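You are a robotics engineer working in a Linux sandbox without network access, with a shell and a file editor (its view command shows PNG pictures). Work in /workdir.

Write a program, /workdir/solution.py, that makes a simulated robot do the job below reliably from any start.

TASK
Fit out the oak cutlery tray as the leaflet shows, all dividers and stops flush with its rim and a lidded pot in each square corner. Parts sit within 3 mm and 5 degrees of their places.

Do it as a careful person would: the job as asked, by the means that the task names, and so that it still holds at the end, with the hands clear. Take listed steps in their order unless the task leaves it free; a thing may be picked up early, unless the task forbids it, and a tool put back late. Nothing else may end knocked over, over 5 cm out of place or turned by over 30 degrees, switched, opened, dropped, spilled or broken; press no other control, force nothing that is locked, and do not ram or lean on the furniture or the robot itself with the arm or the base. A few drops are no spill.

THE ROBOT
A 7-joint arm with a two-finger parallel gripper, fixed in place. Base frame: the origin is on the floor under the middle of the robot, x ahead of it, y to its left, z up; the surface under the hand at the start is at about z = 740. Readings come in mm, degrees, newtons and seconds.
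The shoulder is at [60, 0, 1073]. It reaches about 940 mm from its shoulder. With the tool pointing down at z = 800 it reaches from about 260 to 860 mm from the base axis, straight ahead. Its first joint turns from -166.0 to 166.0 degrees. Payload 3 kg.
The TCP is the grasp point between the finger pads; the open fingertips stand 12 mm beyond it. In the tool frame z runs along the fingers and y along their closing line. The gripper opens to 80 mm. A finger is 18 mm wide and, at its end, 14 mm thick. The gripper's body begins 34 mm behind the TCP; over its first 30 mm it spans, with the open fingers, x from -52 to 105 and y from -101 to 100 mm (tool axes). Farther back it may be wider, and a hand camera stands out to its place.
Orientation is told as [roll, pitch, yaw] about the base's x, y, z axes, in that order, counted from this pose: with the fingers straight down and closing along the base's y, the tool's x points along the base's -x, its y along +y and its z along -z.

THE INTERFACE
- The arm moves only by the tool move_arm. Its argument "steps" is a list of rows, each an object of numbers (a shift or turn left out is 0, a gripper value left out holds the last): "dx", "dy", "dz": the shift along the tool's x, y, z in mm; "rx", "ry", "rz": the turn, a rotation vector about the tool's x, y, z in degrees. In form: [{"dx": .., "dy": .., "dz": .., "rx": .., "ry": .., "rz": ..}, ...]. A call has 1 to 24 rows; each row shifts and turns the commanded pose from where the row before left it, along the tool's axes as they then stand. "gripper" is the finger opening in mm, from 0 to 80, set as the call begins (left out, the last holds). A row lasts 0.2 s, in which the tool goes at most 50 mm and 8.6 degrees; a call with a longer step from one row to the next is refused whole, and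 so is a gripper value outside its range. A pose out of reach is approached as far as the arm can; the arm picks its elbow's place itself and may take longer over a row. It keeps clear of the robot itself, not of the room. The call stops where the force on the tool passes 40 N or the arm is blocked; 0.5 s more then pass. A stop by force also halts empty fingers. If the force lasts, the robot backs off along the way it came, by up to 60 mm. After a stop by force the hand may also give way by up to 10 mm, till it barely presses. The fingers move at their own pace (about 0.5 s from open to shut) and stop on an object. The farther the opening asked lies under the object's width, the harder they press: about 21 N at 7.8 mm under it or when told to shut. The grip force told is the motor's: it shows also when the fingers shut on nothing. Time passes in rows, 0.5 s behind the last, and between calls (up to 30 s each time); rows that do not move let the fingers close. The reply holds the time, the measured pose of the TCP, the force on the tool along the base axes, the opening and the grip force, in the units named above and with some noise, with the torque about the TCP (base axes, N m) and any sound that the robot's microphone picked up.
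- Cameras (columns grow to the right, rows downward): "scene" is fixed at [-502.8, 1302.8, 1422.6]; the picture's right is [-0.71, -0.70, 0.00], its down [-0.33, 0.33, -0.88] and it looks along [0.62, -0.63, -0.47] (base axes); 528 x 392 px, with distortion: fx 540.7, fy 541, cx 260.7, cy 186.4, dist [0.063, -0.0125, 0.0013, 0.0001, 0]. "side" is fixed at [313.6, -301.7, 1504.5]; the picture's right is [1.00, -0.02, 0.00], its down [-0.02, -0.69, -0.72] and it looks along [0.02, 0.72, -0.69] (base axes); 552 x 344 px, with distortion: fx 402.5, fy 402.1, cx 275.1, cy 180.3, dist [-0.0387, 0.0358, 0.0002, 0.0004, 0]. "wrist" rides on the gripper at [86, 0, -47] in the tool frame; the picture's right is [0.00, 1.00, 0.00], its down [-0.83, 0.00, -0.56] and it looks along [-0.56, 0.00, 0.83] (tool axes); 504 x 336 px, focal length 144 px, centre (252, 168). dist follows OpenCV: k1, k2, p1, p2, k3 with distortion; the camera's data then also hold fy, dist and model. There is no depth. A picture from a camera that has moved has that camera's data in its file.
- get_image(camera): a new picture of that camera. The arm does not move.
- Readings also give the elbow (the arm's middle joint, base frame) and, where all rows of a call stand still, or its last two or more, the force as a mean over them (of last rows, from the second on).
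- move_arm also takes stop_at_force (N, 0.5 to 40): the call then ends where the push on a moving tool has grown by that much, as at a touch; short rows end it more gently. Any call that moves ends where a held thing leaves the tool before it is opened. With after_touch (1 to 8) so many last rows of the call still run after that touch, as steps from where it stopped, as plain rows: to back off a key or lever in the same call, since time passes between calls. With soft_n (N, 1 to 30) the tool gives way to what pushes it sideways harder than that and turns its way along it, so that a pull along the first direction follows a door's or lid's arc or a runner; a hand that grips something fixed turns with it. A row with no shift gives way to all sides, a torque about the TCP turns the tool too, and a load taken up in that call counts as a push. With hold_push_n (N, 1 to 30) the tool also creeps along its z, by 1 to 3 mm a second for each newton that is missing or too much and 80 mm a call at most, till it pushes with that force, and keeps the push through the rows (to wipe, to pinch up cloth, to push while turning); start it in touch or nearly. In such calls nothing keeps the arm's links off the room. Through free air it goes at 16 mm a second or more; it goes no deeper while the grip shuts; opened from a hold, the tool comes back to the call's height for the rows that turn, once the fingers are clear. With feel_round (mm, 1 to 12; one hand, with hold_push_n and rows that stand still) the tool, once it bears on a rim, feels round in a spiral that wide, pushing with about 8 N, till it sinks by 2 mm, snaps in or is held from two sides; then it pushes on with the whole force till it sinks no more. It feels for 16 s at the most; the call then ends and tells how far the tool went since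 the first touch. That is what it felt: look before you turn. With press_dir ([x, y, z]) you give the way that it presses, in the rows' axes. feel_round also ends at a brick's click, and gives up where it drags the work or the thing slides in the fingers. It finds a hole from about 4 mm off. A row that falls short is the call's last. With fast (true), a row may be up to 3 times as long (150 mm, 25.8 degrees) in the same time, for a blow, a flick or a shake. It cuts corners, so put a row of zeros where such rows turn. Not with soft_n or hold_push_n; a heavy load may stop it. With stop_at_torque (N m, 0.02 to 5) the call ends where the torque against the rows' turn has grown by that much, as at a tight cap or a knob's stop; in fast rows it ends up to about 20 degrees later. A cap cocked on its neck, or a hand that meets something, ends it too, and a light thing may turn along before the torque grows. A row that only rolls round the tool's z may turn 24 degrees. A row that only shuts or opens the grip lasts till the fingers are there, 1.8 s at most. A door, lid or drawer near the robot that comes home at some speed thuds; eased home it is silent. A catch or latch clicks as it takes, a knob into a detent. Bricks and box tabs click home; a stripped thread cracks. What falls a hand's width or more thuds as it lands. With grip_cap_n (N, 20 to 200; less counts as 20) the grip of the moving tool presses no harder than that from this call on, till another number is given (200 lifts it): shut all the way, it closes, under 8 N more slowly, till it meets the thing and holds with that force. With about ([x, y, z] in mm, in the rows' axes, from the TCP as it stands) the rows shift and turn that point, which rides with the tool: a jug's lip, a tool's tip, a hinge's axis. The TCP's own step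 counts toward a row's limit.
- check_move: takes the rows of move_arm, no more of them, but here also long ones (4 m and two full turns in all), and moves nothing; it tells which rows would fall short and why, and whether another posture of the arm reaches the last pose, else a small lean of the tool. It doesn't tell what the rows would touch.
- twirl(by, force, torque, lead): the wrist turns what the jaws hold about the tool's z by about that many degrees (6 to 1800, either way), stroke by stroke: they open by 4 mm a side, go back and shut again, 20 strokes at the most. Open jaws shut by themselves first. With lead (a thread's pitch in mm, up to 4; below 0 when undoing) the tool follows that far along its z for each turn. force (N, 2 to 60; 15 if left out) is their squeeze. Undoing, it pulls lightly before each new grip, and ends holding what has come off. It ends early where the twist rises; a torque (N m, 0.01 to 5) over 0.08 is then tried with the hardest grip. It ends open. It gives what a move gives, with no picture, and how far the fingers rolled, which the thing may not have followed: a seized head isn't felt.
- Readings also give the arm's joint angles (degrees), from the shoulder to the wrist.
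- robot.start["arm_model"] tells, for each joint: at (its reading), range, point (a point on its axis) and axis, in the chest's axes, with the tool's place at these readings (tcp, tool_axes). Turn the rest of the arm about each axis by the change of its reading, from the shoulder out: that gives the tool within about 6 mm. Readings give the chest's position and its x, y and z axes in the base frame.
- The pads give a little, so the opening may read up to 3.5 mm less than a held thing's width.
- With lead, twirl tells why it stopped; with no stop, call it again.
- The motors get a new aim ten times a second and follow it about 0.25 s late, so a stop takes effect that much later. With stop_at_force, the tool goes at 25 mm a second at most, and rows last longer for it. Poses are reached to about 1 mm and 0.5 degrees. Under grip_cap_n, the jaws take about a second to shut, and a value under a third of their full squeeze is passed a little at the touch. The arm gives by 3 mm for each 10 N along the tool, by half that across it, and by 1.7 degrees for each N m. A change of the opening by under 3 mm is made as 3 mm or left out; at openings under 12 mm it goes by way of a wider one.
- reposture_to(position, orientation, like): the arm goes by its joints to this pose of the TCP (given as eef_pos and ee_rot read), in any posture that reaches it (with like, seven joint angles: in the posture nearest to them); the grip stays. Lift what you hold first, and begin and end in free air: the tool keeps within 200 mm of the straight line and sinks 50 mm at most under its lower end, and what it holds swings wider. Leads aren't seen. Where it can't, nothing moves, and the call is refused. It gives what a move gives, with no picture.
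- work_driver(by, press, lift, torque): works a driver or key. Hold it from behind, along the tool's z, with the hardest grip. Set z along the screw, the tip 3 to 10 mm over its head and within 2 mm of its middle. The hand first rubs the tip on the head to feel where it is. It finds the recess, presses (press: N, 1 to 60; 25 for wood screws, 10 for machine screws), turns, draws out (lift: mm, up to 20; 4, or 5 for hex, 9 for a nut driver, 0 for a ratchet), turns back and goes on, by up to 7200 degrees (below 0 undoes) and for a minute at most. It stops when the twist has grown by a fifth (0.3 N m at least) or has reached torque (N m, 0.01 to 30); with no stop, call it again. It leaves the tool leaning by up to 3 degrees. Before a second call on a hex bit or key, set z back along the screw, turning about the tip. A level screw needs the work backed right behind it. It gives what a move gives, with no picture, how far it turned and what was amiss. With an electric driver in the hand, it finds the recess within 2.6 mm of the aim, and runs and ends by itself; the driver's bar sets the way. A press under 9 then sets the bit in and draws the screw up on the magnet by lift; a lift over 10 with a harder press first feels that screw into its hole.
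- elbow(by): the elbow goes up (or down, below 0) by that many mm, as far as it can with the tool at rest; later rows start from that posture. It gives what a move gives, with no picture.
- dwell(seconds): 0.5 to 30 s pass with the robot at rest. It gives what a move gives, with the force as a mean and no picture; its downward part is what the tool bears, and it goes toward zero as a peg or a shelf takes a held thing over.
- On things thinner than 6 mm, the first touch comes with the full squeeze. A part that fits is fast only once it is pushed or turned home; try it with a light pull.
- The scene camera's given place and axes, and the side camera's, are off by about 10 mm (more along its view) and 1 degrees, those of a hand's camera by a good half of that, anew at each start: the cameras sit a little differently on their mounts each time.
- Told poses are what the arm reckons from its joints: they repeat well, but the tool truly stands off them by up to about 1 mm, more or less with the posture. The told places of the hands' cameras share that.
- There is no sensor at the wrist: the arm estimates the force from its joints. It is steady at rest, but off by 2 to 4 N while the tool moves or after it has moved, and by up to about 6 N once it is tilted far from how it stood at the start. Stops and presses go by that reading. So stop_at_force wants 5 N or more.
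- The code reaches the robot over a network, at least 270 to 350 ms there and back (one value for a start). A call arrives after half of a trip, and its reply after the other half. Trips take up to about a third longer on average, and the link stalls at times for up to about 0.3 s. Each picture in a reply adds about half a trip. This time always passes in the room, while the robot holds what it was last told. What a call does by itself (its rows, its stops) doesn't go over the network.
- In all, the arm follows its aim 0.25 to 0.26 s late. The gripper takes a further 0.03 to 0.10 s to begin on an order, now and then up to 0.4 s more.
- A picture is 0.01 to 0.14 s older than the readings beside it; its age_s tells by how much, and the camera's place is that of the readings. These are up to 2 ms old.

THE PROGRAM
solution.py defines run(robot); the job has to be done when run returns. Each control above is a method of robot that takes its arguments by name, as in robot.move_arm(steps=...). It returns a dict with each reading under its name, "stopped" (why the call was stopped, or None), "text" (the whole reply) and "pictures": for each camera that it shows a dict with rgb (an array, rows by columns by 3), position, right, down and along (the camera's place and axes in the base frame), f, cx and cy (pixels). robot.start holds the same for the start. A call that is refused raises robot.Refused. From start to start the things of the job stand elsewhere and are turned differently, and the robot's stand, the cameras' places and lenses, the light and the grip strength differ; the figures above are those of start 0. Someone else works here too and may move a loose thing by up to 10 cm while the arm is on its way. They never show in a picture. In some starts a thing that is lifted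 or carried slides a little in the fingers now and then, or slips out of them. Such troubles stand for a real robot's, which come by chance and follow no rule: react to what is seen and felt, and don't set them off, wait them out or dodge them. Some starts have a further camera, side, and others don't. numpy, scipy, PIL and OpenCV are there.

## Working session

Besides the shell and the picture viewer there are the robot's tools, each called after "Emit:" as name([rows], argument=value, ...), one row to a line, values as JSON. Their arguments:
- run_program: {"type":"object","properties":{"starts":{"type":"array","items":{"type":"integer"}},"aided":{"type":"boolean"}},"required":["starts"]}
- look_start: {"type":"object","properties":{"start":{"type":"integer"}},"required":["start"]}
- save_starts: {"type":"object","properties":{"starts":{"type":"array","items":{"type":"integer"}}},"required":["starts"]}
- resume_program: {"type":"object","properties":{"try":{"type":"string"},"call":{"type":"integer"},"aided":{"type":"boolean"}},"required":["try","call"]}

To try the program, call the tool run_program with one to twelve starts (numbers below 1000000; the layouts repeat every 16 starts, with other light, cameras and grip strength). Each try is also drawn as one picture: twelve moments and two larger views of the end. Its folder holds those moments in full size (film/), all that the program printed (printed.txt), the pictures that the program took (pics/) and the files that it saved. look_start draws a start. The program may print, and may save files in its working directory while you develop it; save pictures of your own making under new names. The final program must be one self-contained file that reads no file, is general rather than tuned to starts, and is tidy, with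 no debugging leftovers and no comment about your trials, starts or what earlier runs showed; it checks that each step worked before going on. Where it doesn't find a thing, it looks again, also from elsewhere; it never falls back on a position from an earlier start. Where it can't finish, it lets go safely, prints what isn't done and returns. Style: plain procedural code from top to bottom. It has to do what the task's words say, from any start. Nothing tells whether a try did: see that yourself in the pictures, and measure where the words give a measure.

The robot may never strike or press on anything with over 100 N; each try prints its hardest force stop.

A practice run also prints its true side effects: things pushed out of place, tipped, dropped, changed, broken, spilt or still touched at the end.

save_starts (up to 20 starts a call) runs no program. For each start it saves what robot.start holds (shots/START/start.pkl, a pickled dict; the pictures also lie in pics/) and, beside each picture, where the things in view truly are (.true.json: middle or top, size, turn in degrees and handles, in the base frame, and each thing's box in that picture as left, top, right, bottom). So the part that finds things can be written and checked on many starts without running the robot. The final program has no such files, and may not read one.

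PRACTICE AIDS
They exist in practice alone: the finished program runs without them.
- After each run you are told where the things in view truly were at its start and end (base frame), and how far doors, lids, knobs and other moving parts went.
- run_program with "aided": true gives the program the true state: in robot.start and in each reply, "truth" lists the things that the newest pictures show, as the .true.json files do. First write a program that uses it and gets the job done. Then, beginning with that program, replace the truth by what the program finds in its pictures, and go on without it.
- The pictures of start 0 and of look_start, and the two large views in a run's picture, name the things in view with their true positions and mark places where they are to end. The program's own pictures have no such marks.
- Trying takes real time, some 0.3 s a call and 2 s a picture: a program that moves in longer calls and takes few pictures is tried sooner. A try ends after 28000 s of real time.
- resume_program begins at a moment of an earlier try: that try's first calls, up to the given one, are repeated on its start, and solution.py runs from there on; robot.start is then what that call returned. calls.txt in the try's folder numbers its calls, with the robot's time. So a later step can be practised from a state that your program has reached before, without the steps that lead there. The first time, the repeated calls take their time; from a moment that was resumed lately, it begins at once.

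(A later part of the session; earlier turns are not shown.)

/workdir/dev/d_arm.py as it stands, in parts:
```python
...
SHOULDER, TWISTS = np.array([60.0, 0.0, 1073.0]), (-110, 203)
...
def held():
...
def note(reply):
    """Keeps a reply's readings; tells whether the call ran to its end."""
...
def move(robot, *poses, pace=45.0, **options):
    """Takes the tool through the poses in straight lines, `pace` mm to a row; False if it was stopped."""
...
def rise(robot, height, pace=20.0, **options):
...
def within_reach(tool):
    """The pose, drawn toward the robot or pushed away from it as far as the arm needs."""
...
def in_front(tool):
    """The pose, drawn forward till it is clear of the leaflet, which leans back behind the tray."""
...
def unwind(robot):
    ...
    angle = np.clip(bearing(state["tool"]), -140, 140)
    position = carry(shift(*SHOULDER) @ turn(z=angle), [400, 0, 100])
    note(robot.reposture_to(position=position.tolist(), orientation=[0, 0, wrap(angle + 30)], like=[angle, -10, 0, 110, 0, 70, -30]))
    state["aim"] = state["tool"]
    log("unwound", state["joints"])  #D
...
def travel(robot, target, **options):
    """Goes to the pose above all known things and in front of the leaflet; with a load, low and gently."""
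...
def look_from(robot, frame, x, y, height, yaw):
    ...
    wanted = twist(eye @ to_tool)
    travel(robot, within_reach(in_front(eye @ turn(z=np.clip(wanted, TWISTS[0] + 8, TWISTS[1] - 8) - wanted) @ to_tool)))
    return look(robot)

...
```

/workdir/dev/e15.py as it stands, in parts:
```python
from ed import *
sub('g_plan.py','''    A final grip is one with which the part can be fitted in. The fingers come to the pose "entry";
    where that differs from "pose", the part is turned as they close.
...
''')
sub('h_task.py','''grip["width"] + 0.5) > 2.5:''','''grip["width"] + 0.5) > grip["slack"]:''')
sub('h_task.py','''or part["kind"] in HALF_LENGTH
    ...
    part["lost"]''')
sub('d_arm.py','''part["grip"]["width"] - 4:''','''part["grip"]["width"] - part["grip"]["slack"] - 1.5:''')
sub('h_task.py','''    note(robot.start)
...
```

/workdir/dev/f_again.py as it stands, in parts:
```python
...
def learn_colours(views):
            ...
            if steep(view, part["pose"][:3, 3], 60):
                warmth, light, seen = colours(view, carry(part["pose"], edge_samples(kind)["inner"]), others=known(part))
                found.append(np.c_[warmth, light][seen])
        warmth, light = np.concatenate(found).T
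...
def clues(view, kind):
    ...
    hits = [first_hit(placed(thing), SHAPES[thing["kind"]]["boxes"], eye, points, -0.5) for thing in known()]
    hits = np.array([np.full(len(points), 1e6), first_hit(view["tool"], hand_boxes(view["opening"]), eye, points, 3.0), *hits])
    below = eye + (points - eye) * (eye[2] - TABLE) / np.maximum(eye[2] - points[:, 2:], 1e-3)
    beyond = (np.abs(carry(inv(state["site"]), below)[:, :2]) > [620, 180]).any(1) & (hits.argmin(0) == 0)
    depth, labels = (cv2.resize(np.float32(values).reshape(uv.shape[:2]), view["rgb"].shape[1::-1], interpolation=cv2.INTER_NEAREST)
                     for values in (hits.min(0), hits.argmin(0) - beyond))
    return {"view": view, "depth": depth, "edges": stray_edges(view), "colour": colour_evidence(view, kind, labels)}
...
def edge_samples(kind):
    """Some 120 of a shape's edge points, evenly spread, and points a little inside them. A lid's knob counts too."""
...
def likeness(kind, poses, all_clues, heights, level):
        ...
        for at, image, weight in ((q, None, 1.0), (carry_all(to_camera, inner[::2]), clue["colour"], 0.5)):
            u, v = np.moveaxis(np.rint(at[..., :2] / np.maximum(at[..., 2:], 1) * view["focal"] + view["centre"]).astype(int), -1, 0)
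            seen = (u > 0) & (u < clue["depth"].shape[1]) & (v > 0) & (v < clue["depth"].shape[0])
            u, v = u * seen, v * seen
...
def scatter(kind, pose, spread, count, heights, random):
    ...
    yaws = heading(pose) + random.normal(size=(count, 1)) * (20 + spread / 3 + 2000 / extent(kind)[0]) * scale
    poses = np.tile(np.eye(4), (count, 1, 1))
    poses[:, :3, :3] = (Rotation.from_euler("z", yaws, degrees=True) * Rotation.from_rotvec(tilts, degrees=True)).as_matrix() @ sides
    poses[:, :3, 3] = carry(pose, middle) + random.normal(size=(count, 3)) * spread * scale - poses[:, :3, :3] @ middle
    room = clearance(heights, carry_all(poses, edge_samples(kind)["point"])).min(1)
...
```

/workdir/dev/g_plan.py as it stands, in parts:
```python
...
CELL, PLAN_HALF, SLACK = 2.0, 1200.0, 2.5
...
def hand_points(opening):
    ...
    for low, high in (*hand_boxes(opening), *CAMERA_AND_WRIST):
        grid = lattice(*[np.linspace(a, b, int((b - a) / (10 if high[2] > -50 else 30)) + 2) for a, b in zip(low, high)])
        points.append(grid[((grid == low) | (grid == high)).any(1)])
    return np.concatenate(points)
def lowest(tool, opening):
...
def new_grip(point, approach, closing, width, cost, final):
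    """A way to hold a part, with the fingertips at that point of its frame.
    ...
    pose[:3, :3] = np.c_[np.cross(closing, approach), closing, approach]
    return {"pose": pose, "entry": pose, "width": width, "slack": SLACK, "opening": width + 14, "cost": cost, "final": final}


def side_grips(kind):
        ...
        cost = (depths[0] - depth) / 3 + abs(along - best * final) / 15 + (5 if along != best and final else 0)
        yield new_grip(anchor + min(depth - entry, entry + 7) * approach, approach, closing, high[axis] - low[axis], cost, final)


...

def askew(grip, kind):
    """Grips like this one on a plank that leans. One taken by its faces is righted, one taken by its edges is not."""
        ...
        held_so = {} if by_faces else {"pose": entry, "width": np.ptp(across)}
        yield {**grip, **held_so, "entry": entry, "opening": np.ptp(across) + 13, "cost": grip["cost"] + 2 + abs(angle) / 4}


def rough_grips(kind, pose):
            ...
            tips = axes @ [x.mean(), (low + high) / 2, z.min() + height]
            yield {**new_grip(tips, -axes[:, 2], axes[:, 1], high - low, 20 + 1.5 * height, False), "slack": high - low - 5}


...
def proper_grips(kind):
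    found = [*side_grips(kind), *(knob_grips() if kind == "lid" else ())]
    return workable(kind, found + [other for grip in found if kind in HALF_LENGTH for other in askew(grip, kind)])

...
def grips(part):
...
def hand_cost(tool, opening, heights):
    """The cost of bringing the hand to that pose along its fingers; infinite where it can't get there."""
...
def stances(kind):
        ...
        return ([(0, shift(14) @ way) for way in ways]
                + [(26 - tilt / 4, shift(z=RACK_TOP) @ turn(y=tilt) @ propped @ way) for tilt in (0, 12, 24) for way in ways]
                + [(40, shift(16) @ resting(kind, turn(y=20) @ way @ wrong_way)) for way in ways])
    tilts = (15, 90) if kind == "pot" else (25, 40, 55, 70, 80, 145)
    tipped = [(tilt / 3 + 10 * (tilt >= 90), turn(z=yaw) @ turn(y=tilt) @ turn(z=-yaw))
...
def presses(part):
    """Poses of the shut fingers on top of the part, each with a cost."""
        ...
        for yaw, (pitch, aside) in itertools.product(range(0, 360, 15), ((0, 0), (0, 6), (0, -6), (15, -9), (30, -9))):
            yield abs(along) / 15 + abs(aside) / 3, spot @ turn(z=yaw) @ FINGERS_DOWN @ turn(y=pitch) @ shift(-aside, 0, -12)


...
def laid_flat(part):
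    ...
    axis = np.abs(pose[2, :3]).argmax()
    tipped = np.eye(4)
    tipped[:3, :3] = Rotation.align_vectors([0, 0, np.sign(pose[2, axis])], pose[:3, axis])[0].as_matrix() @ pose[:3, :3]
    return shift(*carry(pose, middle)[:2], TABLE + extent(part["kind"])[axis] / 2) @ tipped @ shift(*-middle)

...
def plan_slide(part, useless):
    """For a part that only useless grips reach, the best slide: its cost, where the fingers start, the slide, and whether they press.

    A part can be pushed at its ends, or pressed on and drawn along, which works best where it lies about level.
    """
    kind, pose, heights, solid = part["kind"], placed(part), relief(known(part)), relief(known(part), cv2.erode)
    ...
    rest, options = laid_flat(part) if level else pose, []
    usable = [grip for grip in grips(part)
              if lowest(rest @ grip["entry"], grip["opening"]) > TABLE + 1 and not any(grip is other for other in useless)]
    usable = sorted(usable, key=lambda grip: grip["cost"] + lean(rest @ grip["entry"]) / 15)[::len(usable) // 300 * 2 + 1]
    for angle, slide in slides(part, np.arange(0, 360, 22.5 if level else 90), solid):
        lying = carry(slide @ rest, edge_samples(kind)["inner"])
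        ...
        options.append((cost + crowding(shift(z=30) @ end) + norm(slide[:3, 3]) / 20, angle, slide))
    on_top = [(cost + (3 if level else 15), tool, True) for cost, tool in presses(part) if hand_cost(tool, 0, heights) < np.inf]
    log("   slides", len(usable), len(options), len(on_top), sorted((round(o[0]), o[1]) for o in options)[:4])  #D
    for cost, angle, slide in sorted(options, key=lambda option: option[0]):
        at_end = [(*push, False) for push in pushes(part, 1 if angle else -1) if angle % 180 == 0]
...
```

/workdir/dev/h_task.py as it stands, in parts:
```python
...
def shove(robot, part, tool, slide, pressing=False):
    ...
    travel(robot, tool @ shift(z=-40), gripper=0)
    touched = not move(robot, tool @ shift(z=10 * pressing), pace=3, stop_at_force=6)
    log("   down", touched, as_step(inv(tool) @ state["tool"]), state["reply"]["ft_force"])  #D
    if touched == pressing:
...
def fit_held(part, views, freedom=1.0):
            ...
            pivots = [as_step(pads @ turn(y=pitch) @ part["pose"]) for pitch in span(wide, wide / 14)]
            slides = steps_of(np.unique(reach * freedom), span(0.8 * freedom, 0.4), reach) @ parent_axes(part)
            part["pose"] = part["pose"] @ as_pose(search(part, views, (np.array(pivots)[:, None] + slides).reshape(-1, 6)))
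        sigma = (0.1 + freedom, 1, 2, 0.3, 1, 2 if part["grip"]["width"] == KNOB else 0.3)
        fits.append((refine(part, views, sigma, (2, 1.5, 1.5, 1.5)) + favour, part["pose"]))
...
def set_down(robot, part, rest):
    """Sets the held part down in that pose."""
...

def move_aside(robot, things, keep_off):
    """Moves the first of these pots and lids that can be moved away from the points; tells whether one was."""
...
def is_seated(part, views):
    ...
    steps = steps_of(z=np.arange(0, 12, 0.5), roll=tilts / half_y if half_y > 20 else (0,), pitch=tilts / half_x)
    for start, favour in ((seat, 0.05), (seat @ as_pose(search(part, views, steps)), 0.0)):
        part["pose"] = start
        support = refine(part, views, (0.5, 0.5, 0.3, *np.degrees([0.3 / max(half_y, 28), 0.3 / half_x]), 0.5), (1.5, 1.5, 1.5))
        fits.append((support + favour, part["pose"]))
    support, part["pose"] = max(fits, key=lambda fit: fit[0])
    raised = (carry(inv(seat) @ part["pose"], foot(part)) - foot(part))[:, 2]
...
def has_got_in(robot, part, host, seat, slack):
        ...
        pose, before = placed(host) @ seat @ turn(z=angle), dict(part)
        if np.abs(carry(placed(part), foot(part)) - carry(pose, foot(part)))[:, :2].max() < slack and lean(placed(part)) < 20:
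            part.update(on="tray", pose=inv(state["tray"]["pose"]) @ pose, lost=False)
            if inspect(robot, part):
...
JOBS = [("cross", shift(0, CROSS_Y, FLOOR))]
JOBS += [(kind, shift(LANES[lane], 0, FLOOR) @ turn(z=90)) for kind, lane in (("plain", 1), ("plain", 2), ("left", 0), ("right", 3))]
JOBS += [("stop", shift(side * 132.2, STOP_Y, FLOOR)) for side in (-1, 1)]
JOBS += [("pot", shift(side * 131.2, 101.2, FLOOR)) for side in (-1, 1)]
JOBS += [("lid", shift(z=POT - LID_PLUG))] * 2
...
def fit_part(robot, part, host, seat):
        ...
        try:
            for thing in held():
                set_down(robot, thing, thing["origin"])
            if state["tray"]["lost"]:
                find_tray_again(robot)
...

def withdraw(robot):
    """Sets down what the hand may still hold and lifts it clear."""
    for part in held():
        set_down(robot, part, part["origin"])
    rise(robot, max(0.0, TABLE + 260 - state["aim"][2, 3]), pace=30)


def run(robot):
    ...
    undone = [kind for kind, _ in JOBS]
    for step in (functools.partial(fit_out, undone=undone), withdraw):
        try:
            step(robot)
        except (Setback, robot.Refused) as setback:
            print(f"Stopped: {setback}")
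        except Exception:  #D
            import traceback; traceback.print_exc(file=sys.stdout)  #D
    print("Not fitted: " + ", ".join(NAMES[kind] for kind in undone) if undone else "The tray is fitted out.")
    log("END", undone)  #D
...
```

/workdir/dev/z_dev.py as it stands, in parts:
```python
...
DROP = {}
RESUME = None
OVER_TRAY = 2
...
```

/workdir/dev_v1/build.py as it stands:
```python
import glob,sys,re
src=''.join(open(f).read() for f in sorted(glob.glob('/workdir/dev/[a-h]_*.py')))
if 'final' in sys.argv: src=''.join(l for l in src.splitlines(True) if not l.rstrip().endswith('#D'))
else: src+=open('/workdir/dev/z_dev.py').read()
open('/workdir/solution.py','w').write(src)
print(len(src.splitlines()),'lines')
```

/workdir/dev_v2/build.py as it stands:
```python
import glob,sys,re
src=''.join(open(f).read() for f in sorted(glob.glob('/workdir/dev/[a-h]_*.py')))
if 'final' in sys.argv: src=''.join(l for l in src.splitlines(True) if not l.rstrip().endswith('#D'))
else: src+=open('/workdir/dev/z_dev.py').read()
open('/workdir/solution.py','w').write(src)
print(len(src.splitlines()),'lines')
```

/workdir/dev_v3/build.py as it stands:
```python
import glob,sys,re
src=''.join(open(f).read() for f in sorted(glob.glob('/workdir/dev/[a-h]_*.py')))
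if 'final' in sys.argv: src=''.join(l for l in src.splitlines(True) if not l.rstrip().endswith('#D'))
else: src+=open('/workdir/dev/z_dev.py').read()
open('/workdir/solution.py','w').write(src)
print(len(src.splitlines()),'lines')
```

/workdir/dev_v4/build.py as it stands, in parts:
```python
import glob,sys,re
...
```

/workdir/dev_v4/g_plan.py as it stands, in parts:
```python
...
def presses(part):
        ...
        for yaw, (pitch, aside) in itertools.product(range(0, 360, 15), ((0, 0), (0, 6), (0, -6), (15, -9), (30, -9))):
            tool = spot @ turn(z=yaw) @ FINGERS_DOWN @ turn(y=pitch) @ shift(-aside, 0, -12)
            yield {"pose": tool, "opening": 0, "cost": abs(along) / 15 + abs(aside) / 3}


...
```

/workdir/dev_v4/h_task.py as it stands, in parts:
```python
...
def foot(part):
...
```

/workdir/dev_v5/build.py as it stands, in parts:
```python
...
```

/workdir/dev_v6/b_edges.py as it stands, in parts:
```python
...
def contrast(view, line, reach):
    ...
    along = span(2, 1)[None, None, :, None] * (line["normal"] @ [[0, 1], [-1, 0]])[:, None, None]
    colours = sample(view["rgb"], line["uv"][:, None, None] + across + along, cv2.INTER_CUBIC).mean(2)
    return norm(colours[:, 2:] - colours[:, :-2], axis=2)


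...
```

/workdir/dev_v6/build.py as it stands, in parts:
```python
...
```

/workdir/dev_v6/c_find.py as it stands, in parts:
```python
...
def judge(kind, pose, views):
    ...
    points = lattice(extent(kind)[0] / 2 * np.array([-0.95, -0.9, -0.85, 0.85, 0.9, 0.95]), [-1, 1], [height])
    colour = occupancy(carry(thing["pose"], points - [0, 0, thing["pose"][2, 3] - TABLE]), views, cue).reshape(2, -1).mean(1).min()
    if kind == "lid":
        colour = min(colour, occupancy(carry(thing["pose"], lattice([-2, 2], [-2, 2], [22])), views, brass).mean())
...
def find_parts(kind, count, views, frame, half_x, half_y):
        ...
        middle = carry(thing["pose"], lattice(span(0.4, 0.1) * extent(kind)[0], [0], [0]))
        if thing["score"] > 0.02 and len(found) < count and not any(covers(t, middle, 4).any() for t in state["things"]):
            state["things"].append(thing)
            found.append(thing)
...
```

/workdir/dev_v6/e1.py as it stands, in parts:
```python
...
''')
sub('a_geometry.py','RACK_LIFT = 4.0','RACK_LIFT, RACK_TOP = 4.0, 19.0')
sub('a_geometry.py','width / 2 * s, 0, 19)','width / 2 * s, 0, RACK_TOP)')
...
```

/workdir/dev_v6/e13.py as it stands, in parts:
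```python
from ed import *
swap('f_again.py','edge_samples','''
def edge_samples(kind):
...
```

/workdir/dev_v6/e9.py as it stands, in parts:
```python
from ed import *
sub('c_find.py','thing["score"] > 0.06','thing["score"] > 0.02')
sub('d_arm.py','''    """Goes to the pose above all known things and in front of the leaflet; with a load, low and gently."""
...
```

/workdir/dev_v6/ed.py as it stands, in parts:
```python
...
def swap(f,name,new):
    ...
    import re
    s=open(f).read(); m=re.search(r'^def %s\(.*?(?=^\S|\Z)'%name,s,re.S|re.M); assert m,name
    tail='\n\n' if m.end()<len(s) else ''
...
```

```bash
cd /workdir/dev; cat > e16.py <<'E'
from ed import *
sub('c_find.py','''    colour = occupancy(carry(thing["pose"], points - [0, 0, thing["pose"][2, 3] - TABLE]), views, cue).reshape(2, -1).mean(1).min()
''','''    points = carry(thing["pose"], points - [0, 0, thing["pose"][2, 3] - TABLE])
    colour = occupancy(points, views, cue).reshape(2, -1).mean(1).min()
''')
sub('c_find.py','''        if thing["score"] > 0.02 and len(found) < count and not any(covers(t, middle, 4).any() for t in state["things"]):
''','''        taken = any(covers(other, middle, 4).any() for other in state["things"])
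        if thing["score"] > 0.02 and len(found) < count and not taken:
''')
sub('d_arm.py','''    position = carry(shift(*SHOULDER) @ turn(z=angle), [400, 0, 100])
    note(robot.reposture_to(position=position.tolist(), orientation=[0, 0, wrap(angle + 30)], like=[angle, -10, 0, 110, 0, 70, -30]))
''','''    position = carry(shift(*SHOULDER) @ turn(z=angle), [400, 0, 100]).tolist()
    joints = [angle, -10, 0, 110, 0, 70, -30]
    note(robot.reposture_to(position=position, orientation=[0, 0, wrap(angle + 30)], like=joints))
''')
sub('d_arm.py','''    travel(robot, within_reach(in_front(eye @ turn(z=np.clip(wanted, TWISTS[0] + 8, TWISTS[1] - 8) - wanted) @ to_tool)))
''','''    possible = np.clip(wanted, TWISTS[0] + 8, TWISTS[1] - 8)
    travel(robot, within_reach(in_front(eye @ turn(z=possible - wanted) @ to_tool)))
''')
sub('f_again.py','''                warmth, light, seen = colours(view, carry(part["pose"], edge_samples(kind)["inner"]), others=known(part))
''','''                points = carry(part["pose"], edge_samples(kind)["inner"])
                warmth, light, seen = colours(view, points, others=known(part))
''')
sub('f_again.py','''    hits = np.array([np.full(len(points), 1e6), first_hit(view["tool"], hand_boxes(view["opening"]), eye, points, 3.0), *hits])
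''','''    on_hand = first_hit(view["tool"], hand_boxes(view["opening"]), eye, points, 3.0)
    hits = np.array([np.full(len(points), 1e6), on_hand, *hits])
''')
sub('f_again.py','''    depth, labels = (cv2.resize(np.float32(values).reshape(uv.shape[:2]), view["rgb"].shape[1::-1], interpolation=cv2.INTER_NEAREST)
''','''    size = view["rgb"].shape[1::-1]
    depth, labels = (cv2.resize(np.float32(values).reshape(uv.shape[:2]), size, interpolation=cv2.INTER_NEAREST)
''')
sub('f_again.py','''            u, v = np.moveaxis(np.rint(at[..., :2] / np.maximum(at[..., 2:], 1) * view["focal"] + view["centre"]).astype(int), -1, 0)
''','''            uv = at[..., :2] / np.maximum(at[..., 2:], 1) * view["focal"] + view["centre"]
            u, v = np.moveaxis(np.rint(uv).astype(int), -1, 0)
''')
sub('f_again.py','''    poses = np.tile(np.eye(4), (count, 1, 1))
    poses[:, :3, :3] = (Rotation.from_euler("z", yaws, degrees=True) * Rotation.from_rotvec(tilts, degrees=True)).as_matrix() @ sides
''','''    turns = Rotation.from_euler("z", yaws, degrees=True) * Rotation.from_rotvec(tilts, degrees=True)
    poses = np.tile(np.eye(4), (count, 1, 1))
    poses[:, :3, :3] = turns.as_matrix() @ sides
''')
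sub('g_plan.py','''        grid = lattice(*[np.linspace(a, b, int((b - a) / (10 if high[2] > -50 else 30)) + 2) for a, b in zip(low, high)])
''','''        spacing = 10 if high[2] > -50 else 30
        grid = lattice(*[np.linspace(a, b, int((b - a) / spacing) + 2) for a, b in zip(low, high)])
''')
sub('g_plan.py','''    return {"pose": pose, "entry": pose, "width": width, "slack": SLACK, "opening": width + 14, "cost": cost, "final": final}
''','''    return {"pose": pose, "entry": pose, "width": width, "slack": SLACK, "opening": width + 14,
            "cost": cost, "final": final}
''')
sub('g_plan.py','''        yield new_grip(anchor + min(depth - entry, entry + 7) * approach, approach, closing, high[axis] - low[axis], cost, final)
''','''        tips = anchor + min(depth - entry, entry + 7) * approach
        yield new_grip(tips, approach, closing, high[axis] - low[axis], cost, final)
''')
sub('g_plan.py','''        yield {**grip, **held_so, "entry": entry, "opening": np.ptp(across) + 13, "cost": grip["cost"] + 2 + abs(angle) / 4}
''','''        cost = grip["cost"] + 2 + abs(angle) / 4
        yield {**grip, **held_so, "entry": entry, "opening": np.ptp(across) + 13, "cost": cost}
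''')
sub('g_plan.py','''            yield {**new_grip(tips, -axes[:, 2], axes[:, 1], high - low, 20 + 1.5 * height, False), "slack": high - low - 5}
''','''            grip = new_grip(tips, -axes[:, 2], axes[:, 1], high - low, 20 + 1.5 * height, False)
            yield {**grip, "slack": high - low - 5}
''')
sub('g_plan.py','''                + [(26 - tilt / 4, shift(z=RACK_TOP) @ turn(y=tilt) @ propped @ way) for tilt in (0, 12, 24) for way in ways]
''','''                + [(26 - tilt / 4, shift(z=RACK_TOP) @ turn(y=tilt) @ propped @ way)
                   for tilt in (0, 12, 24) for way in ways]
''')
sub('g_plan.py','''            yield abs(along) / 15 + abs(aside) / 3, spot @ turn(z=yaw) @ FINGERS_DOWN @ turn(y=pitch) @ shift(-aside, 0, -12)
''','''            tool = spot @ turn(z=yaw) @ FINGERS_DOWN @ turn(y=pitch) @ shift(-aside, 0, -12)
            yield abs(along) / 15 + abs(aside) / 3, tool
''')
sub('g_plan.py','''    tipped = np.eye(4)
    tipped[:3, :3] = Rotation.align_vectors([0, 0, np.sign(pose[2, axis])], pose[:3, axis])[0].as_matrix() @ pose[:3, :3]
''','''    tipping, tipped = Rotation.align_vectors([0, 0, np.sign(pose[2, axis])], pose[:3, axis])[0], np.eye(4)
    tipped[:3, :3] = tipping.as_matrix() @ pose[:3, :3]
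''')
sub('g_plan.py','''    """For a part that only useless grips reach, the best slide: its cost, where the fingers start, the slide, and whether they press.

    A part can be pushed at its ends, or pressed on and drawn along, which works best where it lies about level.
''','''    """The best slide for a part that only useless grips reach.

    A part can be pushed at its ends, or pressed on and drawn along, which works best where it lies about level.
    Gives the cost, where the fingers start, the slide, and whether they press.
''')
sub('g_plan.py','''    usable = [grip for grip in grips(part)
              if lowest(rest @ grip["entry"], grip["opening"]) > TABLE + 1 and not any(grip is other for other in useless)]
    usable = sorted(usable, key=lambda grip: grip["cost"] + lean(rest @ grip["entry"]) / 15)[::len(usable) // 300 * 2 + 1]
''','''    usable = [grip for grip in grips(part) if lowest(rest @ grip["entry"], grip["opening"]) > TABLE + 1
              and not any(grip is other for other in useless)]
    usable.sort(key=lambda grip: grip["cost"] + lean(rest @ grip["entry"]) / 15)
    usable = usable[::len(usable) // 300 * 2 + 1]
''')
sub('g_plan.py','''    on_top = [(cost + (3 if level else 15), tool, True) for cost, tool in presses(part) if hand_cost(tool, 0, heights) < np.inf]
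''','''    on_top = [(cost + (3 if level else 15), tool, True)
              for cost, tool in presses(part) if hand_cost(tool, 0, heights) < np.inf]
''')
sub('h_task.py','''            slides = steps_of(np.unique(reach * freedom), span(0.8 * freedom, 0.4), reach) @ parent_axes(part)
            part["pose"] = part["pose"] @ as_pose(search(part, views, (np.array(pivots)[:, None] + slides).reshape(-1, 6)))
''','''            shifts = steps_of(np.unique(reach * freedom), span(0.8 * freedom, 0.4), reach) @ parent_axes(part)
            steps = (np.array(pivots)[:, None] + shifts).reshape(-1, 6)
            part["pose"] = part["pose"] @ as_pose(search(part, views, steps))
''')
sub('h_task.py','''    for start, favour in ((seat, 0.05), (seat @ as_pose(search(part, views, steps)), 0.0)):
        part["pose"] = start
        support = refine(part, views, (0.5, 0.5, 0.3, *np.degrees([0.3 / max(half_y, 28), 0.3 / half_x]), 0.5), (1.5, 1.5, 1.5))
        fits.append((support + favour, part["pose"]))
''','''    sigma = (0.5, 0.5, 0.3, *np.degrees([0.3 / max(half_y, 28), 0.3 / half_x]), 0.5)
    for start, favour in ((seat, 0.05), (seat @ as_pose(search(part, views, steps)), 0.0)):
        part["pose"] = start
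        fits.append((refine(part, views, sigma, (1.5, 1.5, 1.5)) + favour, part["pose"]))
''')
sub('h_task.py','''        if np.abs(carry(placed(part), foot(part)) - carry(pose, foot(part)))[:, :2].max() < slack and lean(placed(part)) < 20:
''','''        gaps = carry(placed(part), foot(part)) - carry(pose, foot(part))
        if np.abs(gaps[:, :2]).max() < slack and lean(placed(part)) < 20:
''')
sub('h_task.py','''JOBS += [(kind, shift(LANES[lane], 0, FLOOR) @ turn(z=90)) for kind, lane in (("plain", 1), ("plain", 2), ("left", 0), ("right", 3))]
''','''JOBS += [(kind, shift(LANES[lane], 0, FLOOR) @ turn(z=90))
         for kind, lane in (("plain", 1), ("plain", 2), ("left", 0), ("right", 3))]
''')
sub('h_task.py','''    touched = not move(robot, tool @ shift(z=10 * pressing), pace=3, stop_at_force=6)
''','''    touched = not (move(robot, tool @ shift(z=-5), pace=3, stop_at_force=6)
                   and move(robot, tool @ shift(z=10 * pressing), pace=1, stop_at_force=6))
''')
sub('h_task.py','''def withdraw(robot):
    """Sets down what the hand may still hold and lifts it clear."""
    for part in held():
        set_down(robot, part, part["origin"])
    rise(robot, max(0.0, TABLE + 260 - state["aim"][2, 3]), pace=30)
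''','''def withdraw(robot):
    rise(robot, max(0.0, TABLE + 260 - state["aim"][2, 3]), pace=30)
''')
sub('h_task.py','''            for thing in held():
                set_down(robot, thing, thing["origin"])
''','''            put_back(robot)
''')
sub('h_task.py','''def move_aside(''','''def put_back(robot):
    """Sets down what the hand may still hold, where it was taken from."""
    for part in held():
        set_down(robot, part, part["origin"])


def move_aside(''')
sub('h_task.py','''    for step in (functools.partial(fit_out, undone=undone), withdraw):
        try:
            step(robot)
        except (Setback, robot.Refused) as setback:
            print(f"Stopped: {setback}")
        except Exception:  #D
            import traceback; traceback.print_exc(file=sys.stdout)  #D
''','''    for step in (functools.partial(fit_out, undone=undone), put_back, withdraw):
        try:
            step(robot)
        except Exception as trouble:
            print(f"Stopped: {trouble}")
            import traceback; traceback.print_exc(file=sys.stdout)  #D
''')
E
python3 e16.py && python3 build.py final && awk 'length>120{print FNR": "length": "$0}' /workdir/solution.py
cat > lint.py <<'E'
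import ast,sys,collections,re
src=open('/workdir/solution.py').read(); T=ast.parse(src)
names=collections.Counter(n.id for n in ast.walk(T) if isinstance(n,ast.Name) and isinstance(n.ctx,ast.Load))
for n in T.body:
    if isinstance(n,(ast.FunctionDef,ast.ClassDef)) and not names[n.name]: print('unused def',n.name)
    if isinstance(n,ast.Assign):
        for t in ast.walk(n):
            if isinstance(t,ast.Name) and isinstance(t.ctx,ast.Store) and not names[t.id]: print('unused const',t.id)
    if isinstance(n,(ast.Import,ast.ImportFrom)):
        for a in n.names:
            if not names[(a.asname or a.name)]: print('unused import',a.name)
top={n.name for n in T.body if isinstance(n,(ast.FunctionDef,ast.ClassDef))}
for f in T.body:
    if isinstance(f,ast.FunctionDef):
        st={n.id for n in ast.walk(f) if isinstance(n,ast.Name) and isinstance(n.ctx,ast.Store)}|{a.arg for n in ast.walk(f) if isinstance(n,ast.arguments) for a in n.args}
        ld={n.id for n in ast.walk(f) if isinstance(n,ast.Name) and isinstance(n.ctx,ast.Load)}
        for v in st-ld-{'_'}: print('unused local',f.name,v)
        for v in st&top: print('shadows',f.name,v)
import builtins
defined=top|{t.id for n in ast.walk(T) if isinstance(n,ast.Name) and isinstance(n.ctx,ast.Store) for t in [n]}|{a.arg for n in ast.walk(T) if isinstance(n,ast.arguments) for a in n.args+[x for x in (n.vararg,n.kwarg) if x]}|{(a.asname or a.name) for n in T.body if isinstance(n,(ast.Import,ast.ImportFrom)) for a in n.names}|{n.name for n in ast.walk(T) if isinstance(n,(ast.FunctionDef,ast.ExceptHandler))}|set(dir(builtins))
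print('undefined',set(names)-defined)
print([l for l in src.splitlines() if re.search(r'\blog\(|#D|dbg|truth|pickle|open\(',l) and 'np.log' not in l])
E
python3 lint.py
```

```text
1884 lines
shadows make_shape run
shadows make_shape corners
shadows contrast colours
shadows nearest_edges peaks
unused local brass light
unused local not_table light
shadows occupancy lowest
unused local map_table light
unused local askew kind
undefined set()
[]
```

```bash
cd /workdir/dev; cat > e17.py <<'E'
from ed import *
import re
def rename(f,fn,a,b):
    s=open(f).read(); m=re.search(r'^def %s\(.*?(?=^\S|\Z)'%fn,s,re.S|re.M)
    body=re.sub(r'(?<![\w"])%s\b(?!")'%a,b,m.group(0))
    open(f,'w').write(s[:m.start()]+body+s[m.end():]); print(body)
rename('a_geometry.py','make_shape','run','piece')
rename('a_geometry.py','make_shape','corners','block')
sub('b_edges.py','''    colours = sample(view["rgb"], line["uv"][:, None, None] + across + along, cv2.INTER_CUBIC).mean(2)
    return norm(colours[:, 2:] - colours[:, :-2], axis=2)
''','''    profile = sample(view["rgb"], line["uv"][:, None, None] + across + along, cv2.INTER_CUBIC).mean(2)
    return norm(profile[:, 2:] - profile[:, :-2], axis=2)
''')
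rename('b_edges.py','nearest_edges','peaks','crests')
rename('c_find.py','occupancy','lowest','least')
sub('g_plan.py','def askew(grip, kind):','def askew(grip):')
sub('g_plan.py','askew(grip, kind)]','askew(grip)]')
E
python3 e17.py | grep -v '^$' | tail -45; python3 build.py final; python3 lint.py; awk 'length>120{print FNR": "length": "$0}' /workdir/solution.py; python3 -c "import sys; sys.path.insert(0,'/workdir'); import solution"; rm -rf /workdir/__pycache__; tail -75 /workdir/solution.py
```

```text
    table = np.concatenate(rows)
    return {"boxes": np.array([*boxes, *plain_boxes], float), "bevel": bevel, "point": table[:, :3],
            "to_end": table[:, 3], "along": table[:, 4:7], "face_a": table[:, 7:10],
            "face_b": table[:, 10:13], "edge": table[:, 13].astype(int)}
def make_shape(boxes, bevel, plain_boxes=()):
    """Samples the convex edges of a union of boxes. plain_boxes only hide things."""
    boxes, axes, rows = np.array(boxes, float), np.eye(3), []
    for block, k, i, j in itertools.product(boxes, range(3), (0, 1), (0, 1)):
        a, b = (k + 1) % 3, (k + 2) % 3
        out_a, out_b = axes[a] * (2 * i - 1), axes[b] * (2 * j - 1)
        along = np.arange(block[0, k] + 0.5, block[1, k])
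        points = along[:, None] * axes[k] + block[i, a] * axes[a] + block[j, b] * axes[b]
        convex = np.ones(len(points), bool)
        for p, q in ((1, 1), (1, -1), (-1, 1)):
            convex &= ~within(boxes, points + 0.1 * (p * out_a + q * out_b))
        for piece in np.split(np.arange(len(points)), np.flatnonzero(np.diff(convex)) + 1):
            if convex[piece[0]]:
                to_end = np.minimum(piece - piece[0], piece[-1] - piece) + 0.5
                rest = np.tile(np.r_[axes[k], out_a, out_b, len(rows)], (len(piece), 1))
                rows.append(np.c_[points[piece], to_end, rest])
    table = np.concatenate(rows)
    return {"boxes": np.array([*boxes, *plain_boxes], float), "bevel": bevel, "point": table[:, :3],
            "to_end": table[:, 3], "along": table[:, 4:7], "face_a": table[:, 7:10],
            "face_b": table[:, 10:13], "edge": table[:, 13].astype(int)}
def nearest_edges(view, line, reach):
    """For each edge point the offset to the likeliest edge of the picture, and that edge's strength."""
    strength, offsets = contrast(view, line, reach + 0.5), span(reach, 0.5)
    before, middle, after = strength[:, :-2], strength[:, 1:-1], strength[:, 2:]
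    crests = np.where((middle >= before) & (middle > after), middle, 0)
    best = np.arange(len(crests)), (crests * np.exp(-(offsets / reach) ** 2)).argmax(1)
    bend = np.minimum(before[best] - 2 * middle[best] + after[best], -1e-6)
    return offsets[best[1]] + np.clip(0.25 * (before[best] - after[best]) / bend, -0.5, 0.5), crests[best]
def occupancy(points, views, cue):
    """How far the points show a colour from everywhere (0 to 1). Sights that meet known things don't count."""
    values = [np.full(len(points), np.inf)]
    for view in views:
        eye, near = camera(view)[:3, 3], np.flatnonzero(steep(view, points, 58))
        warmth, light, seen = colours(view, points[near])
        on_table = eye + (points[near] - eye) * (eye[2] - TABLE) / (eye[2] - points[near, 2:])
        for thing in known():
            seen &= first_hit(placed(thing, view["tool"]), bounds(thing["kind"])[None], eye, on_table, 2.0) >= 1
        values.append(values[0].copy())
        values[-1][near[seen]] = np.clip(cue(warmth, light), 0, 1)[seen]
    least, second = np.sort(values, 0)[:2]
    return np.where(second < np.inf, 0.7 * least + 0.3 * second, np.where(least < np.inf, 0.6 * least, 0))
1884 lines
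unused def run
unused local brass light
unused local not_table light
unused local map_table light
undefined set()
[]


def fit_part(robot, part, host, seat):
    """Gets the part into its seat, starting afresh after each setback; tells whether it is there."""
    for _ in range(TRIES):
        try:
            put_back(robot)
            if state["tray"]["lost"]:
                find_tray_again(robot)
            for thing in state["things"]:
                if thing["lost"] and thing is not part:
                    find_again(robot, thing)
            if part["lost"]:
                if has_got_in(robot, part, host, seat, 25):
                    return True
                find_again(robot, part)
                if has_got_in(robot, part, host, seat, 8):
                    return True
            if advance(robot, part):
                insert(robot, part, host, seat)
                if inspect(robot, part):
                    return True
                part["lost"] = True
        except (Setback, robot.Refused) as setback:
            print(f"{NAMES[part['kind']]}: {setback}")
    return False


def next_part(kind):
    """The loose part of that kind that is nearest to the tray; one yet to be found if none is listed."""
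    loose = [thing for thing in state["things"] if thing["kind"] == kind and thing["on"] == "table"]
    if not loose:
        loose = [{**new_thing(kind, state["site"]), "lost": True}]
        state["things"] += loose
    return min(loose, key=lambda thing: norm((thing["pose"] - state["site"])[:2, 3]))


def fit_out(robot, undone):
    """Does the jobs in their order, striking each off the list, and then checks them all once more."""
    find_tray(robot)
    survey(robot)
    pots, fitted = [], []
    for kind, seat in JOBS:
        part, host = next_part(kind), pots.pop(0) if kind == "lid" else state["tray"]
        if not fit_part(robot, part, host, seat):
            return
        undone.remove(kind)
        fitted.append((part, host, seat))
        if kind == "pot":
            pots.append(part)

    views = circle(robot, state["tray"]["pose"], 210, 125)
    track_tray(views)
    for part, host, seat in fitted:
        if part["kind"] == "pot" or is_seated(part, views) or has_got_in(robot, part, host, seat, 25):
            continue
        part["lost"] = True
        if part["kind"] == "cross" or not fit_part(robot, part, host, seat):
            undone.append(part["kind"])


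def withdraw(robot):
    rise(robot, max(0.0, TABLE + 260 - state["aim"][2, 3]), pace=30)


def run(robot):
    note(robot.start)
    state["camera to tool"] = inv(make_view(robot.start["pictures"]["wrist"])["told"]) @ state["tool"]
    undone = [kind for kind, _ in JOBS]
    for step in (functools.partial(fit_out, undone=undone), put_back, withdraw):
        try:
            step(robot)
        except Exception as trouble:
            print(f"Stopped: {trouble}")
    print("Not fitted: " + ", ".join(NAMES[kind] for kind in undone) if undone else "The tray is fitted out.")
```

```bash
cd /workdir/dev; python3 build.py; grep -n "slide\|   down\|slid\|stopped" /workdir/runs/030_start80/dev.txt | cut -c1-170 | head -20
```

```text
2009 lines
1:0s c0 stopped:  [0.00 0.00 0.00] [450.50 50.70 1012.50]
43:286s c157 stopped: stopped in row 13: the held thing left the tool; the command [-0.50 1.80 -0.50] [98.80 562.40 847.50]
57:362s c191    slides 72 32 412 [[31 180.00] [32 180.00] [32 180.00] [43 180.00]]
58:362s c191 slide [-213.68 -19.66 37.58 176.63 -34.67 0.00] [14.09 -103.04 0.00] True
59:374s c193 stopped: stopped in row 16: the force on the tool changed by as much  [-0.80 -0.20 2.80] [121.80 635.60 778.30]
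60:374s c193    down True [-1.24 0.26 -0.72 -0.10 -0.10 -0.10] [-0.80 -0.20 2.80]
61:383s c196    slid [0.65 0.59 1.48 -0.10 -0.20 -0.10] [-0.70 -0.70 0.20]
70:441s c219 stopped: stopped in row 3: the held thing left the tool; the commande [-1.70 1.20 -0.20] [3.90 504.60 833.20]
86:545s c267    slides 72 22 83 [[29 157.50] [30 157.50] [30 157.50] [30 157.50]]
87:545s c267 slide [274.66 14.87 22.16 170.39 -40.42 22.43] [22.35 64.22 0.00] True
88:568s c269 stopped: stopped in row 16: the force on the tool passed its limit at [-1.20 0.70 1.70] [491.40 313.30 762.80]
89:568s c269    down True [-0.11 0.30 -0.70 0.09 -0.10 0.02] [-1.20 0.70 1.70]
90:575s c271    slid [-1.51 1.22 -1.49 -0.01 -0.20 0.02] [-1.50 0.50 1.80]
96:604s c286    slides 72 26 67 [[28 157.50] [28 157.50] [28 157.50] [29 135.00]]
114:712s c338 slide [296.90 -3.72 19.00 180.00 0.11 0.00] [-38.85 -0.05 0.00] False
115:730s c340    down False [-0.33 -0.03 0.30 0.00 0.00 0.09] [-0.40 1.80 -0.60]
116:735s c342    slid [2.81 0.05 -0.30 0.00 0.00 0.09] [4.20 -4.30 -0.60]
166:1056s c529 stopped: stopped in row 4: the force on the tool changed by as much a [0.20 2.10 -0.40] [169.10 566.00 821.10]
186:1142s c586 stopped: stopped in row 5: the force on the tool changed by as much a [0.60 1.40 -1.50] [355.80 379.00 819.90]
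233:1335s c703 stopped: stopped in row 4: the force on the tool changed by as much a [-1.70 1.30 0.00] [266.80 662.20 823.60]
```

Emit:
run_program(starts=[80], aided=true)

```text
start 80: the program ran to its end; ended at 922 s after 550 calls; force stops 0; side effects: none; picture: runs/031_start80/film.png
truly, at the start (base frame, mm): cross divider middle [457.0, 351.0, 766.0], turned 45.0 degrees; housed divider middle [52.0, 714.0, 766.0], turned -45.0 degrees; plain divider middle [118.0, 648.0, 766.0], turned -45.0 degrees; plain divider middle [19.0, 747.0, 766.0], turned -45.0 degrees; housed divider middle [85.0, 681.0, 766.0], turned -45.0 degrees; lane stop middle [403.0, 191.0, 766.0], turned -45.0 degrees; walnut pot middle [566.0, 276.0, 768.0], turned 7.0 degrees; pot lid middle [481.0, 216.0, 753.0], turned -37.0 degrees; lane stop middle [470.0, 124.0, 766.0], turned -45.0 degrees; walnut pot middle [677.0, 246.0, 768.0], turned 94.0 degrees; pot lid middle [579.0, 114.0, 753.0], turned 126.0 degrees
truly, at the end (base frame, mm): cross divider middle [335.0, 547.0, 768.0], turned 135.0 degrees; housed divider middle [217.0, 568.0, 768.0], turned -45.0 degrees; plain divider middle [264.0, 522.0, 768.0], turned -45.0 degrees; plain divider middle [310.0, 475.0, 768.0], turned -45.0 degrees; housed divider middle [356.0, 429.0, 768.0], turned -45.0 degrees; lane stop middle [169.0, 567.0, 768.0], turned -45.0 degrees; walnut pot middle [266.0, 662.0, 774.0], turned 45.0 degrees; pot lid middle [266.0, 662.0, 808.0], turned 45.0 degrees; lane stop middle [356.0, 380.0, 768.0], turned -45.0 degrees; walnut pot middle [451.0, 477.0, 774.0], turned 45.0 degrees; pot lid middle [451.0, 477.0, 808.0], turned 135.0 degrees; oak cutlery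 tray middle [287.0, 498.0, 765.0], turned -45.0 degrees; leaflet middle [500.0, 763.0, 873.0], turned -62.0 degrees
The tray is fitted out.
```

```bash
cd /workdir/dev; cat t16.py; grep -n " again \|found" /workdir/runs/030_start80/dev.txt | cut -c1-150 | head -12
```

```text
exec(open('util.py').read())
for a in sys.argv[1:]:
    run,k=a.split(':'); part,views=scene(run,int(k))
    o=free_grips(part); print(a,'call',views[-1]['call'],len(o),[(round(c),round(g['width']),round(g['opening']),round(lowest(placed(part)@g['entry'],g['opening'])-746,1)) for c,g in o[:4]])
    g,rest=plan_move(part,o)
    if g is None: print(plan_slide(part,[g for _,g in o])[0])
45:310s c170 again plain 40 [143.50 613.09 815.12 0.19 0.09 48.50]
47:310s c170 found True [105.01 647.89 761.83 83.64 41.33 41.04] up -0.01 [plain divider [-0.51 0.44 0.42] 106.00 90]
62:410s c210 again plain 48 [54.36 581.04 761.83 83.64 41.33 41.04]
64:410s c210 found True [78.01 585.92 763.77 111.87 46.19 27.19] up -0.48 [plain divider [-1.58 0.72 0.90] 135.00 120]
72:470s c233 again plain 53 [81.66 582.41 833.63 152.74 63.14 8.28]
74:470s c233 found True [97.94 556.82 783.86 -155.38 -63.05 7.47] up -0.97 [plain divider [-0.41 0.62 -0.44] 134.00 167]
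81:545s c267 again plain 61 [489.96 322.84 783.68 64.22 -157.26 -27.75]
83:545s c267 found True [506.43 303.77 744.43 44.47 -99.20 -98.38] up -0.01 [plain divider [-0.03 1.58 -0.24] 172.00 90]
91:604s c286 again plain 65 [554.05 328.47 744.43 44.47 -99.20 -98.38]
93:604s c286 found True [525.47 313.13 744.23 43.58 -98.59 -99.42] up 0.01 [plain divider [-0.21 1.06 -0.41] 166.00 90]
109:712s c338 again plain 77 [497.16 315.94 756.19 36.68 -88.42 -109.28]
111:712s c338 found True [497.85 314.53 743.46 29.31 -69.19 -118.70] up 0.49 [plain divider [0.91 0.17 -0.31] 136.00 61]
```

```bash
cd /workdir/dev; OMP_NUM_THREADS=1 python3 t16.py 030_start80:3; sed -i 's/^RESUME = None/RESUME = ("030_start80", 3)/' z_dev.py; python3 build.py; sed -n 262,272p /workdir/runs/030_start80/calls.txt | cut -c1-120
```

```text
   locate [0.25] 0.61 [[0.25 0.61] [0.19 0.54] [0.17 0.60] [0.17 0.47] [0.14 0.46] [0.13 0.50] [0.11 0.45] [0.11 0.42]]
030_start80:3 call 267 0 []
   detour 0 1 inf
   slides 72 22 83 [[29 157.50] [30 157.50] [30 157.50] [30 157.50]]
29.137493158021982
2009 lines
262 538.1 s move_arm
263 539.4 s dwell
264 539.7 s get_image
265 543.9 s move_arm
266 545.2 s dwell
267 545.5 s get_image
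268 564.4 s move_arm
269 568.3 s move_arm
270 569.3 s move_arm
271 574.7 s move_arm
272 576.5 s move_arm
```

Emit:
resume_program(try="030_start80", call=267, aided=true)

```text
start 80: the program ran to its end; ended at 952 s after 168 calls; force stops 1, the hardest at 40 N; side effects: none; picture: runs/032_start80/film.png
truly, at the start (base frame, mm): cross divider middle [457.0, 351.0, 766.0], turned 45.0 degrees; housed divider middle [52.0, 714.0, 766.0], turned -45.0 degrees; plain divider middle [118.0, 648.0, 766.0], turned -45.0 degrees; plain divider middle [19.0, 747.0, 766.0], turned -45.0 degrees; housed divider middle [85.0, 681.0, 766.0], turned -45.0 degrees; lane stop middle [403.0, 191.0, 766.0], turned -45.0 degrees; walnut pot middle [566.0, 276.0, 768.0], turned 7.0 degrees; pot lid middle [481.0, 216.0, 753.0], turned -37.0 degrees; lane stop middle [470.0, 124.0, 766.0], turned -45.0 degrees; walnut pot middle [677.0, 246.0, 768.0], turned 94.0 degrees; pot lid middle [579.0, 114.0, 753.0], turned 126.0 degrees
truly, at the end (base frame, mm): cross divider middle [335.0, 547.0, 768.0], turned 135.0 degrees; housed divider middle [52.0, 714.0, 766.0], turned -45.0 degrees; plain divider middle [264.0, 521.0, 768.0], turned -45.0 degrees; plain divider middle [310.0, 476.0, 768.0], turned -45.0 degrees; housed divider middle [85.0, 681.0, 766.0], turned -45.0 degrees; lane stop middle [403.0, 191.0, 766.0], turned -45.0 degrees; walnut pot middle [110.0, 632.0, 768.0], turned 30.0 degrees; pot lid middle [5.0, 738.0, 753.0], turned 31.0 degrees; lane stop middle [470.0, 124.0, 766.0], turned -45.0 degrees; walnut pot middle [677.0, 246.0, 768.0], turned 94.0 degrees; pot lid middle [579.0, 114.0, 753.0], turned 126.0 degrees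; oak cutlery tray middle [287.0, 498.0, 765.0], turned -45.0 degrees; leaflet middle [500.0, 763.0, 873.0], turned -62.0 degrees
True
```

```bash
cd /workdir/dev; grep -n "slide\|   down\|slid\|stopped" /workdir/runs/032_start80/dev.txt | cut -c1-170 | head -20; python3 - <<'E'
import pickle
s,c=pickle.load(open('/workdir/runs/032_start80/calls.pkl','rb'))
for n,kw,r in c:
    if r.get('stopped'): print(len(kw.get('steps',[])),{k:v for k,v in kw.items() if k!='steps'},kw['steps'][0], r['text'][:500],'\n')
E
```

```text
1:546s c0 stopped:  [-0.30 1.20 -0.40] [514.00 347.10 912.70]
7:577s c16    slides 72 22 87 [[29 157.50] [30 157.50] [30 157.50] [30 157.50]]
8:577s c16 slide [275.13 16.58 22.03 176.01 -18.22 23.17] [22.49 64.17 0.00] True
9:604s c19 stopped: stopped in row 9: the force on the tool changed by as much a [-2.30 2.30 1.70] [493.10 313.80 763.00]
10:604s c19    down True [0.30 0.29 -0.93 0.10 -0.20 -0.00] [-2.30 2.30 1.70]
11:606s c21 stopped: stopped in row 2: the force on the tool passed its limit at  [-2.20 0.40 -0.20] [492.80 314.50 763.40]
12:606s c21    slid [-8.90 67.57 -3.80 0.10 -0.40 -0.00] [-2.20 0.40 -0.20]
18:636s c36    slides 72 23 86 [[29 157.50] [30 135.00] [30 157.50] [30 157.50]]
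19:636s c36 slide [274.71 16.31 21.79 176.03 -18.09 23.18] [22.40 64.20 0.00] True
20:662s c39 stopped: stopped in row 7: the force on the tool changed by as much a [-2.00 1.20 0.90] [492.90 315.30 762.80]
21:662s c39    down True [-0.66 -0.72 -1.22 0.13 -0.00 -0.11] [-2.00 1.20 0.90]
22:668s c41    slid [-0.27 0.33 -1.32 0.13 -0.10 -0.11] [-3.60 0.10 5.40]
28:698s c56    slides 72 24 73 [[28 157.50] [28 157.50] [28 157.50] [29 135.00]]
47:809s c108 slide [294.76 -3.72 19.00 180.00 0.11 0.00] [-36.71 -0.05 0.00] False
48:830s c111    down False [-0.24 -0.10 0.00 0.10 -0.10 -0.21] [0.50 1.90 0.90]
49:834s c113    slid [2.95 0.05 -0.50 0.20 0.10 -0.01] [6.60 -3.50 -0.40]
16 {'stop_at_force': 6} {'dx': 2.842170943040401e-14, 'dy': 1.1368683772161603e-13, 'dz': 0.9375, 'rx': -1.2213503223754966e-16, 'ry': -6.355798492124468e-16, 'rz': -8.967802887128067e-16} time: 604.2
eef_pos: [493.1, 313.8, 763.0]
ee_rot: [-0.1, 14.8, 123.1]
ft_force: [-2.3, 2.3, 1.7]
ft_torque: [-0.13, -0.13, 0.05]
gripper_width: 0.0
gripper_force: 26.1
joint angles: [71.3, 37.0, -30.1, 126.9, 8.0, 23.5, -84.5]
elbow: [179.1, 221.0, 1282.0]
joints allow a turn about the tool's z of: [240.0, -160.0]
chest position: [0.1, 0.1, 1073.1]
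chest axes: [[1.0, 0.0, 0.0], [0.0, 1.0, 0.0], [0.0, 0.0, 1.0]]
stopped in row 9: the force on the tool changed by as much as was asked; the command 

23 {'stop_at_force': 16} {'dx': 0.37319743902443747, 'dy': -2.9310385320101204, 'dz': 0.10371879930085015, 'rx': -2.265258955009869e-16, 'ry': -1.4855533929245683e-15, 'rz': 1.3599273609100342e-15} time: 606.3
eef_pos: [492.8, 314.5, 763.4]
ee_rot: [-0.1, 14.6, 123.1]
ft_force: [-2.2, 0.4, -0.2]
ft_torque: [0.07, -0.29, 0.07]
gripper_width: 0.0
gripper_force: 0.1
joint angles: [71.2, 36.9, -29.9, 126.8, 7.9, 23.5, -84.5]
elbow: [178.8, 220.9, 1282.9]
joints allow a turn about the tool's z of: [240.0, -160.0]
chest position: [0.1, -0.0, 1073.1]
chest axes: [[1.0, 0.0, 0.0], [0.0, 1.0, 0.0001], [0.0, -0.0001, 1.0]]
stops so far: 1, the hardest at 40 N
stopped in row 2: the force on the tool  

16 {'stop_at_force': 6} {'dx': -2.842170943040401e-14, 'dy': 0.0, 'dz': 0.9375, 'rx': -5.164629244112689e-16, 'ry': -1.3174288849314283e-15, 'rz': -4.0428641991890145e-17} time: 661.5
eef_pos: [492.9, 315.3, 762.8]
ee_rot: [-0.1, 15.0, 123.3]
ft_force: [-2.0, 1.2, 0.9]
ft_torque: [-0.11, -0.1, 0.01]
gripper_width: 0.2
gripper_force: 0.5
joint angles: [79.2, 40.5, -36.5, 126.2, 20.1, 24.8, -93.0]
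elbow: [155.9, 242.0, 1270.1]
joints allow a turn about the tool's z of: [240.0, -160.0]
chest position: [0.1, 0.2, 1073.1]
chest axes: [[1.0, 0.0, 0.0], [0.0, 1.0, -0.0001], [0.0, 0.0001, 1.0]]
stops so far: 1, the hardest at 40 N
stopped in row 7: the force on the tool c 
```

```bash
cd /workdir/dev; sed -i 's/^RESUME = .*/RESUME = None/' z_dev.py; python3 build.py final; python3 lint.py; md5sum /workdir/solution.py; cp /workdir/solution.py /workdir/dev/final_a.py
```

```text
1884 lines
unused def run
unused local brass light
unused local not_table light
unused local map_table light
undefined set()
[]
2d3898c80de152922f6272b02e09c46c  /workdir/solution.py
```

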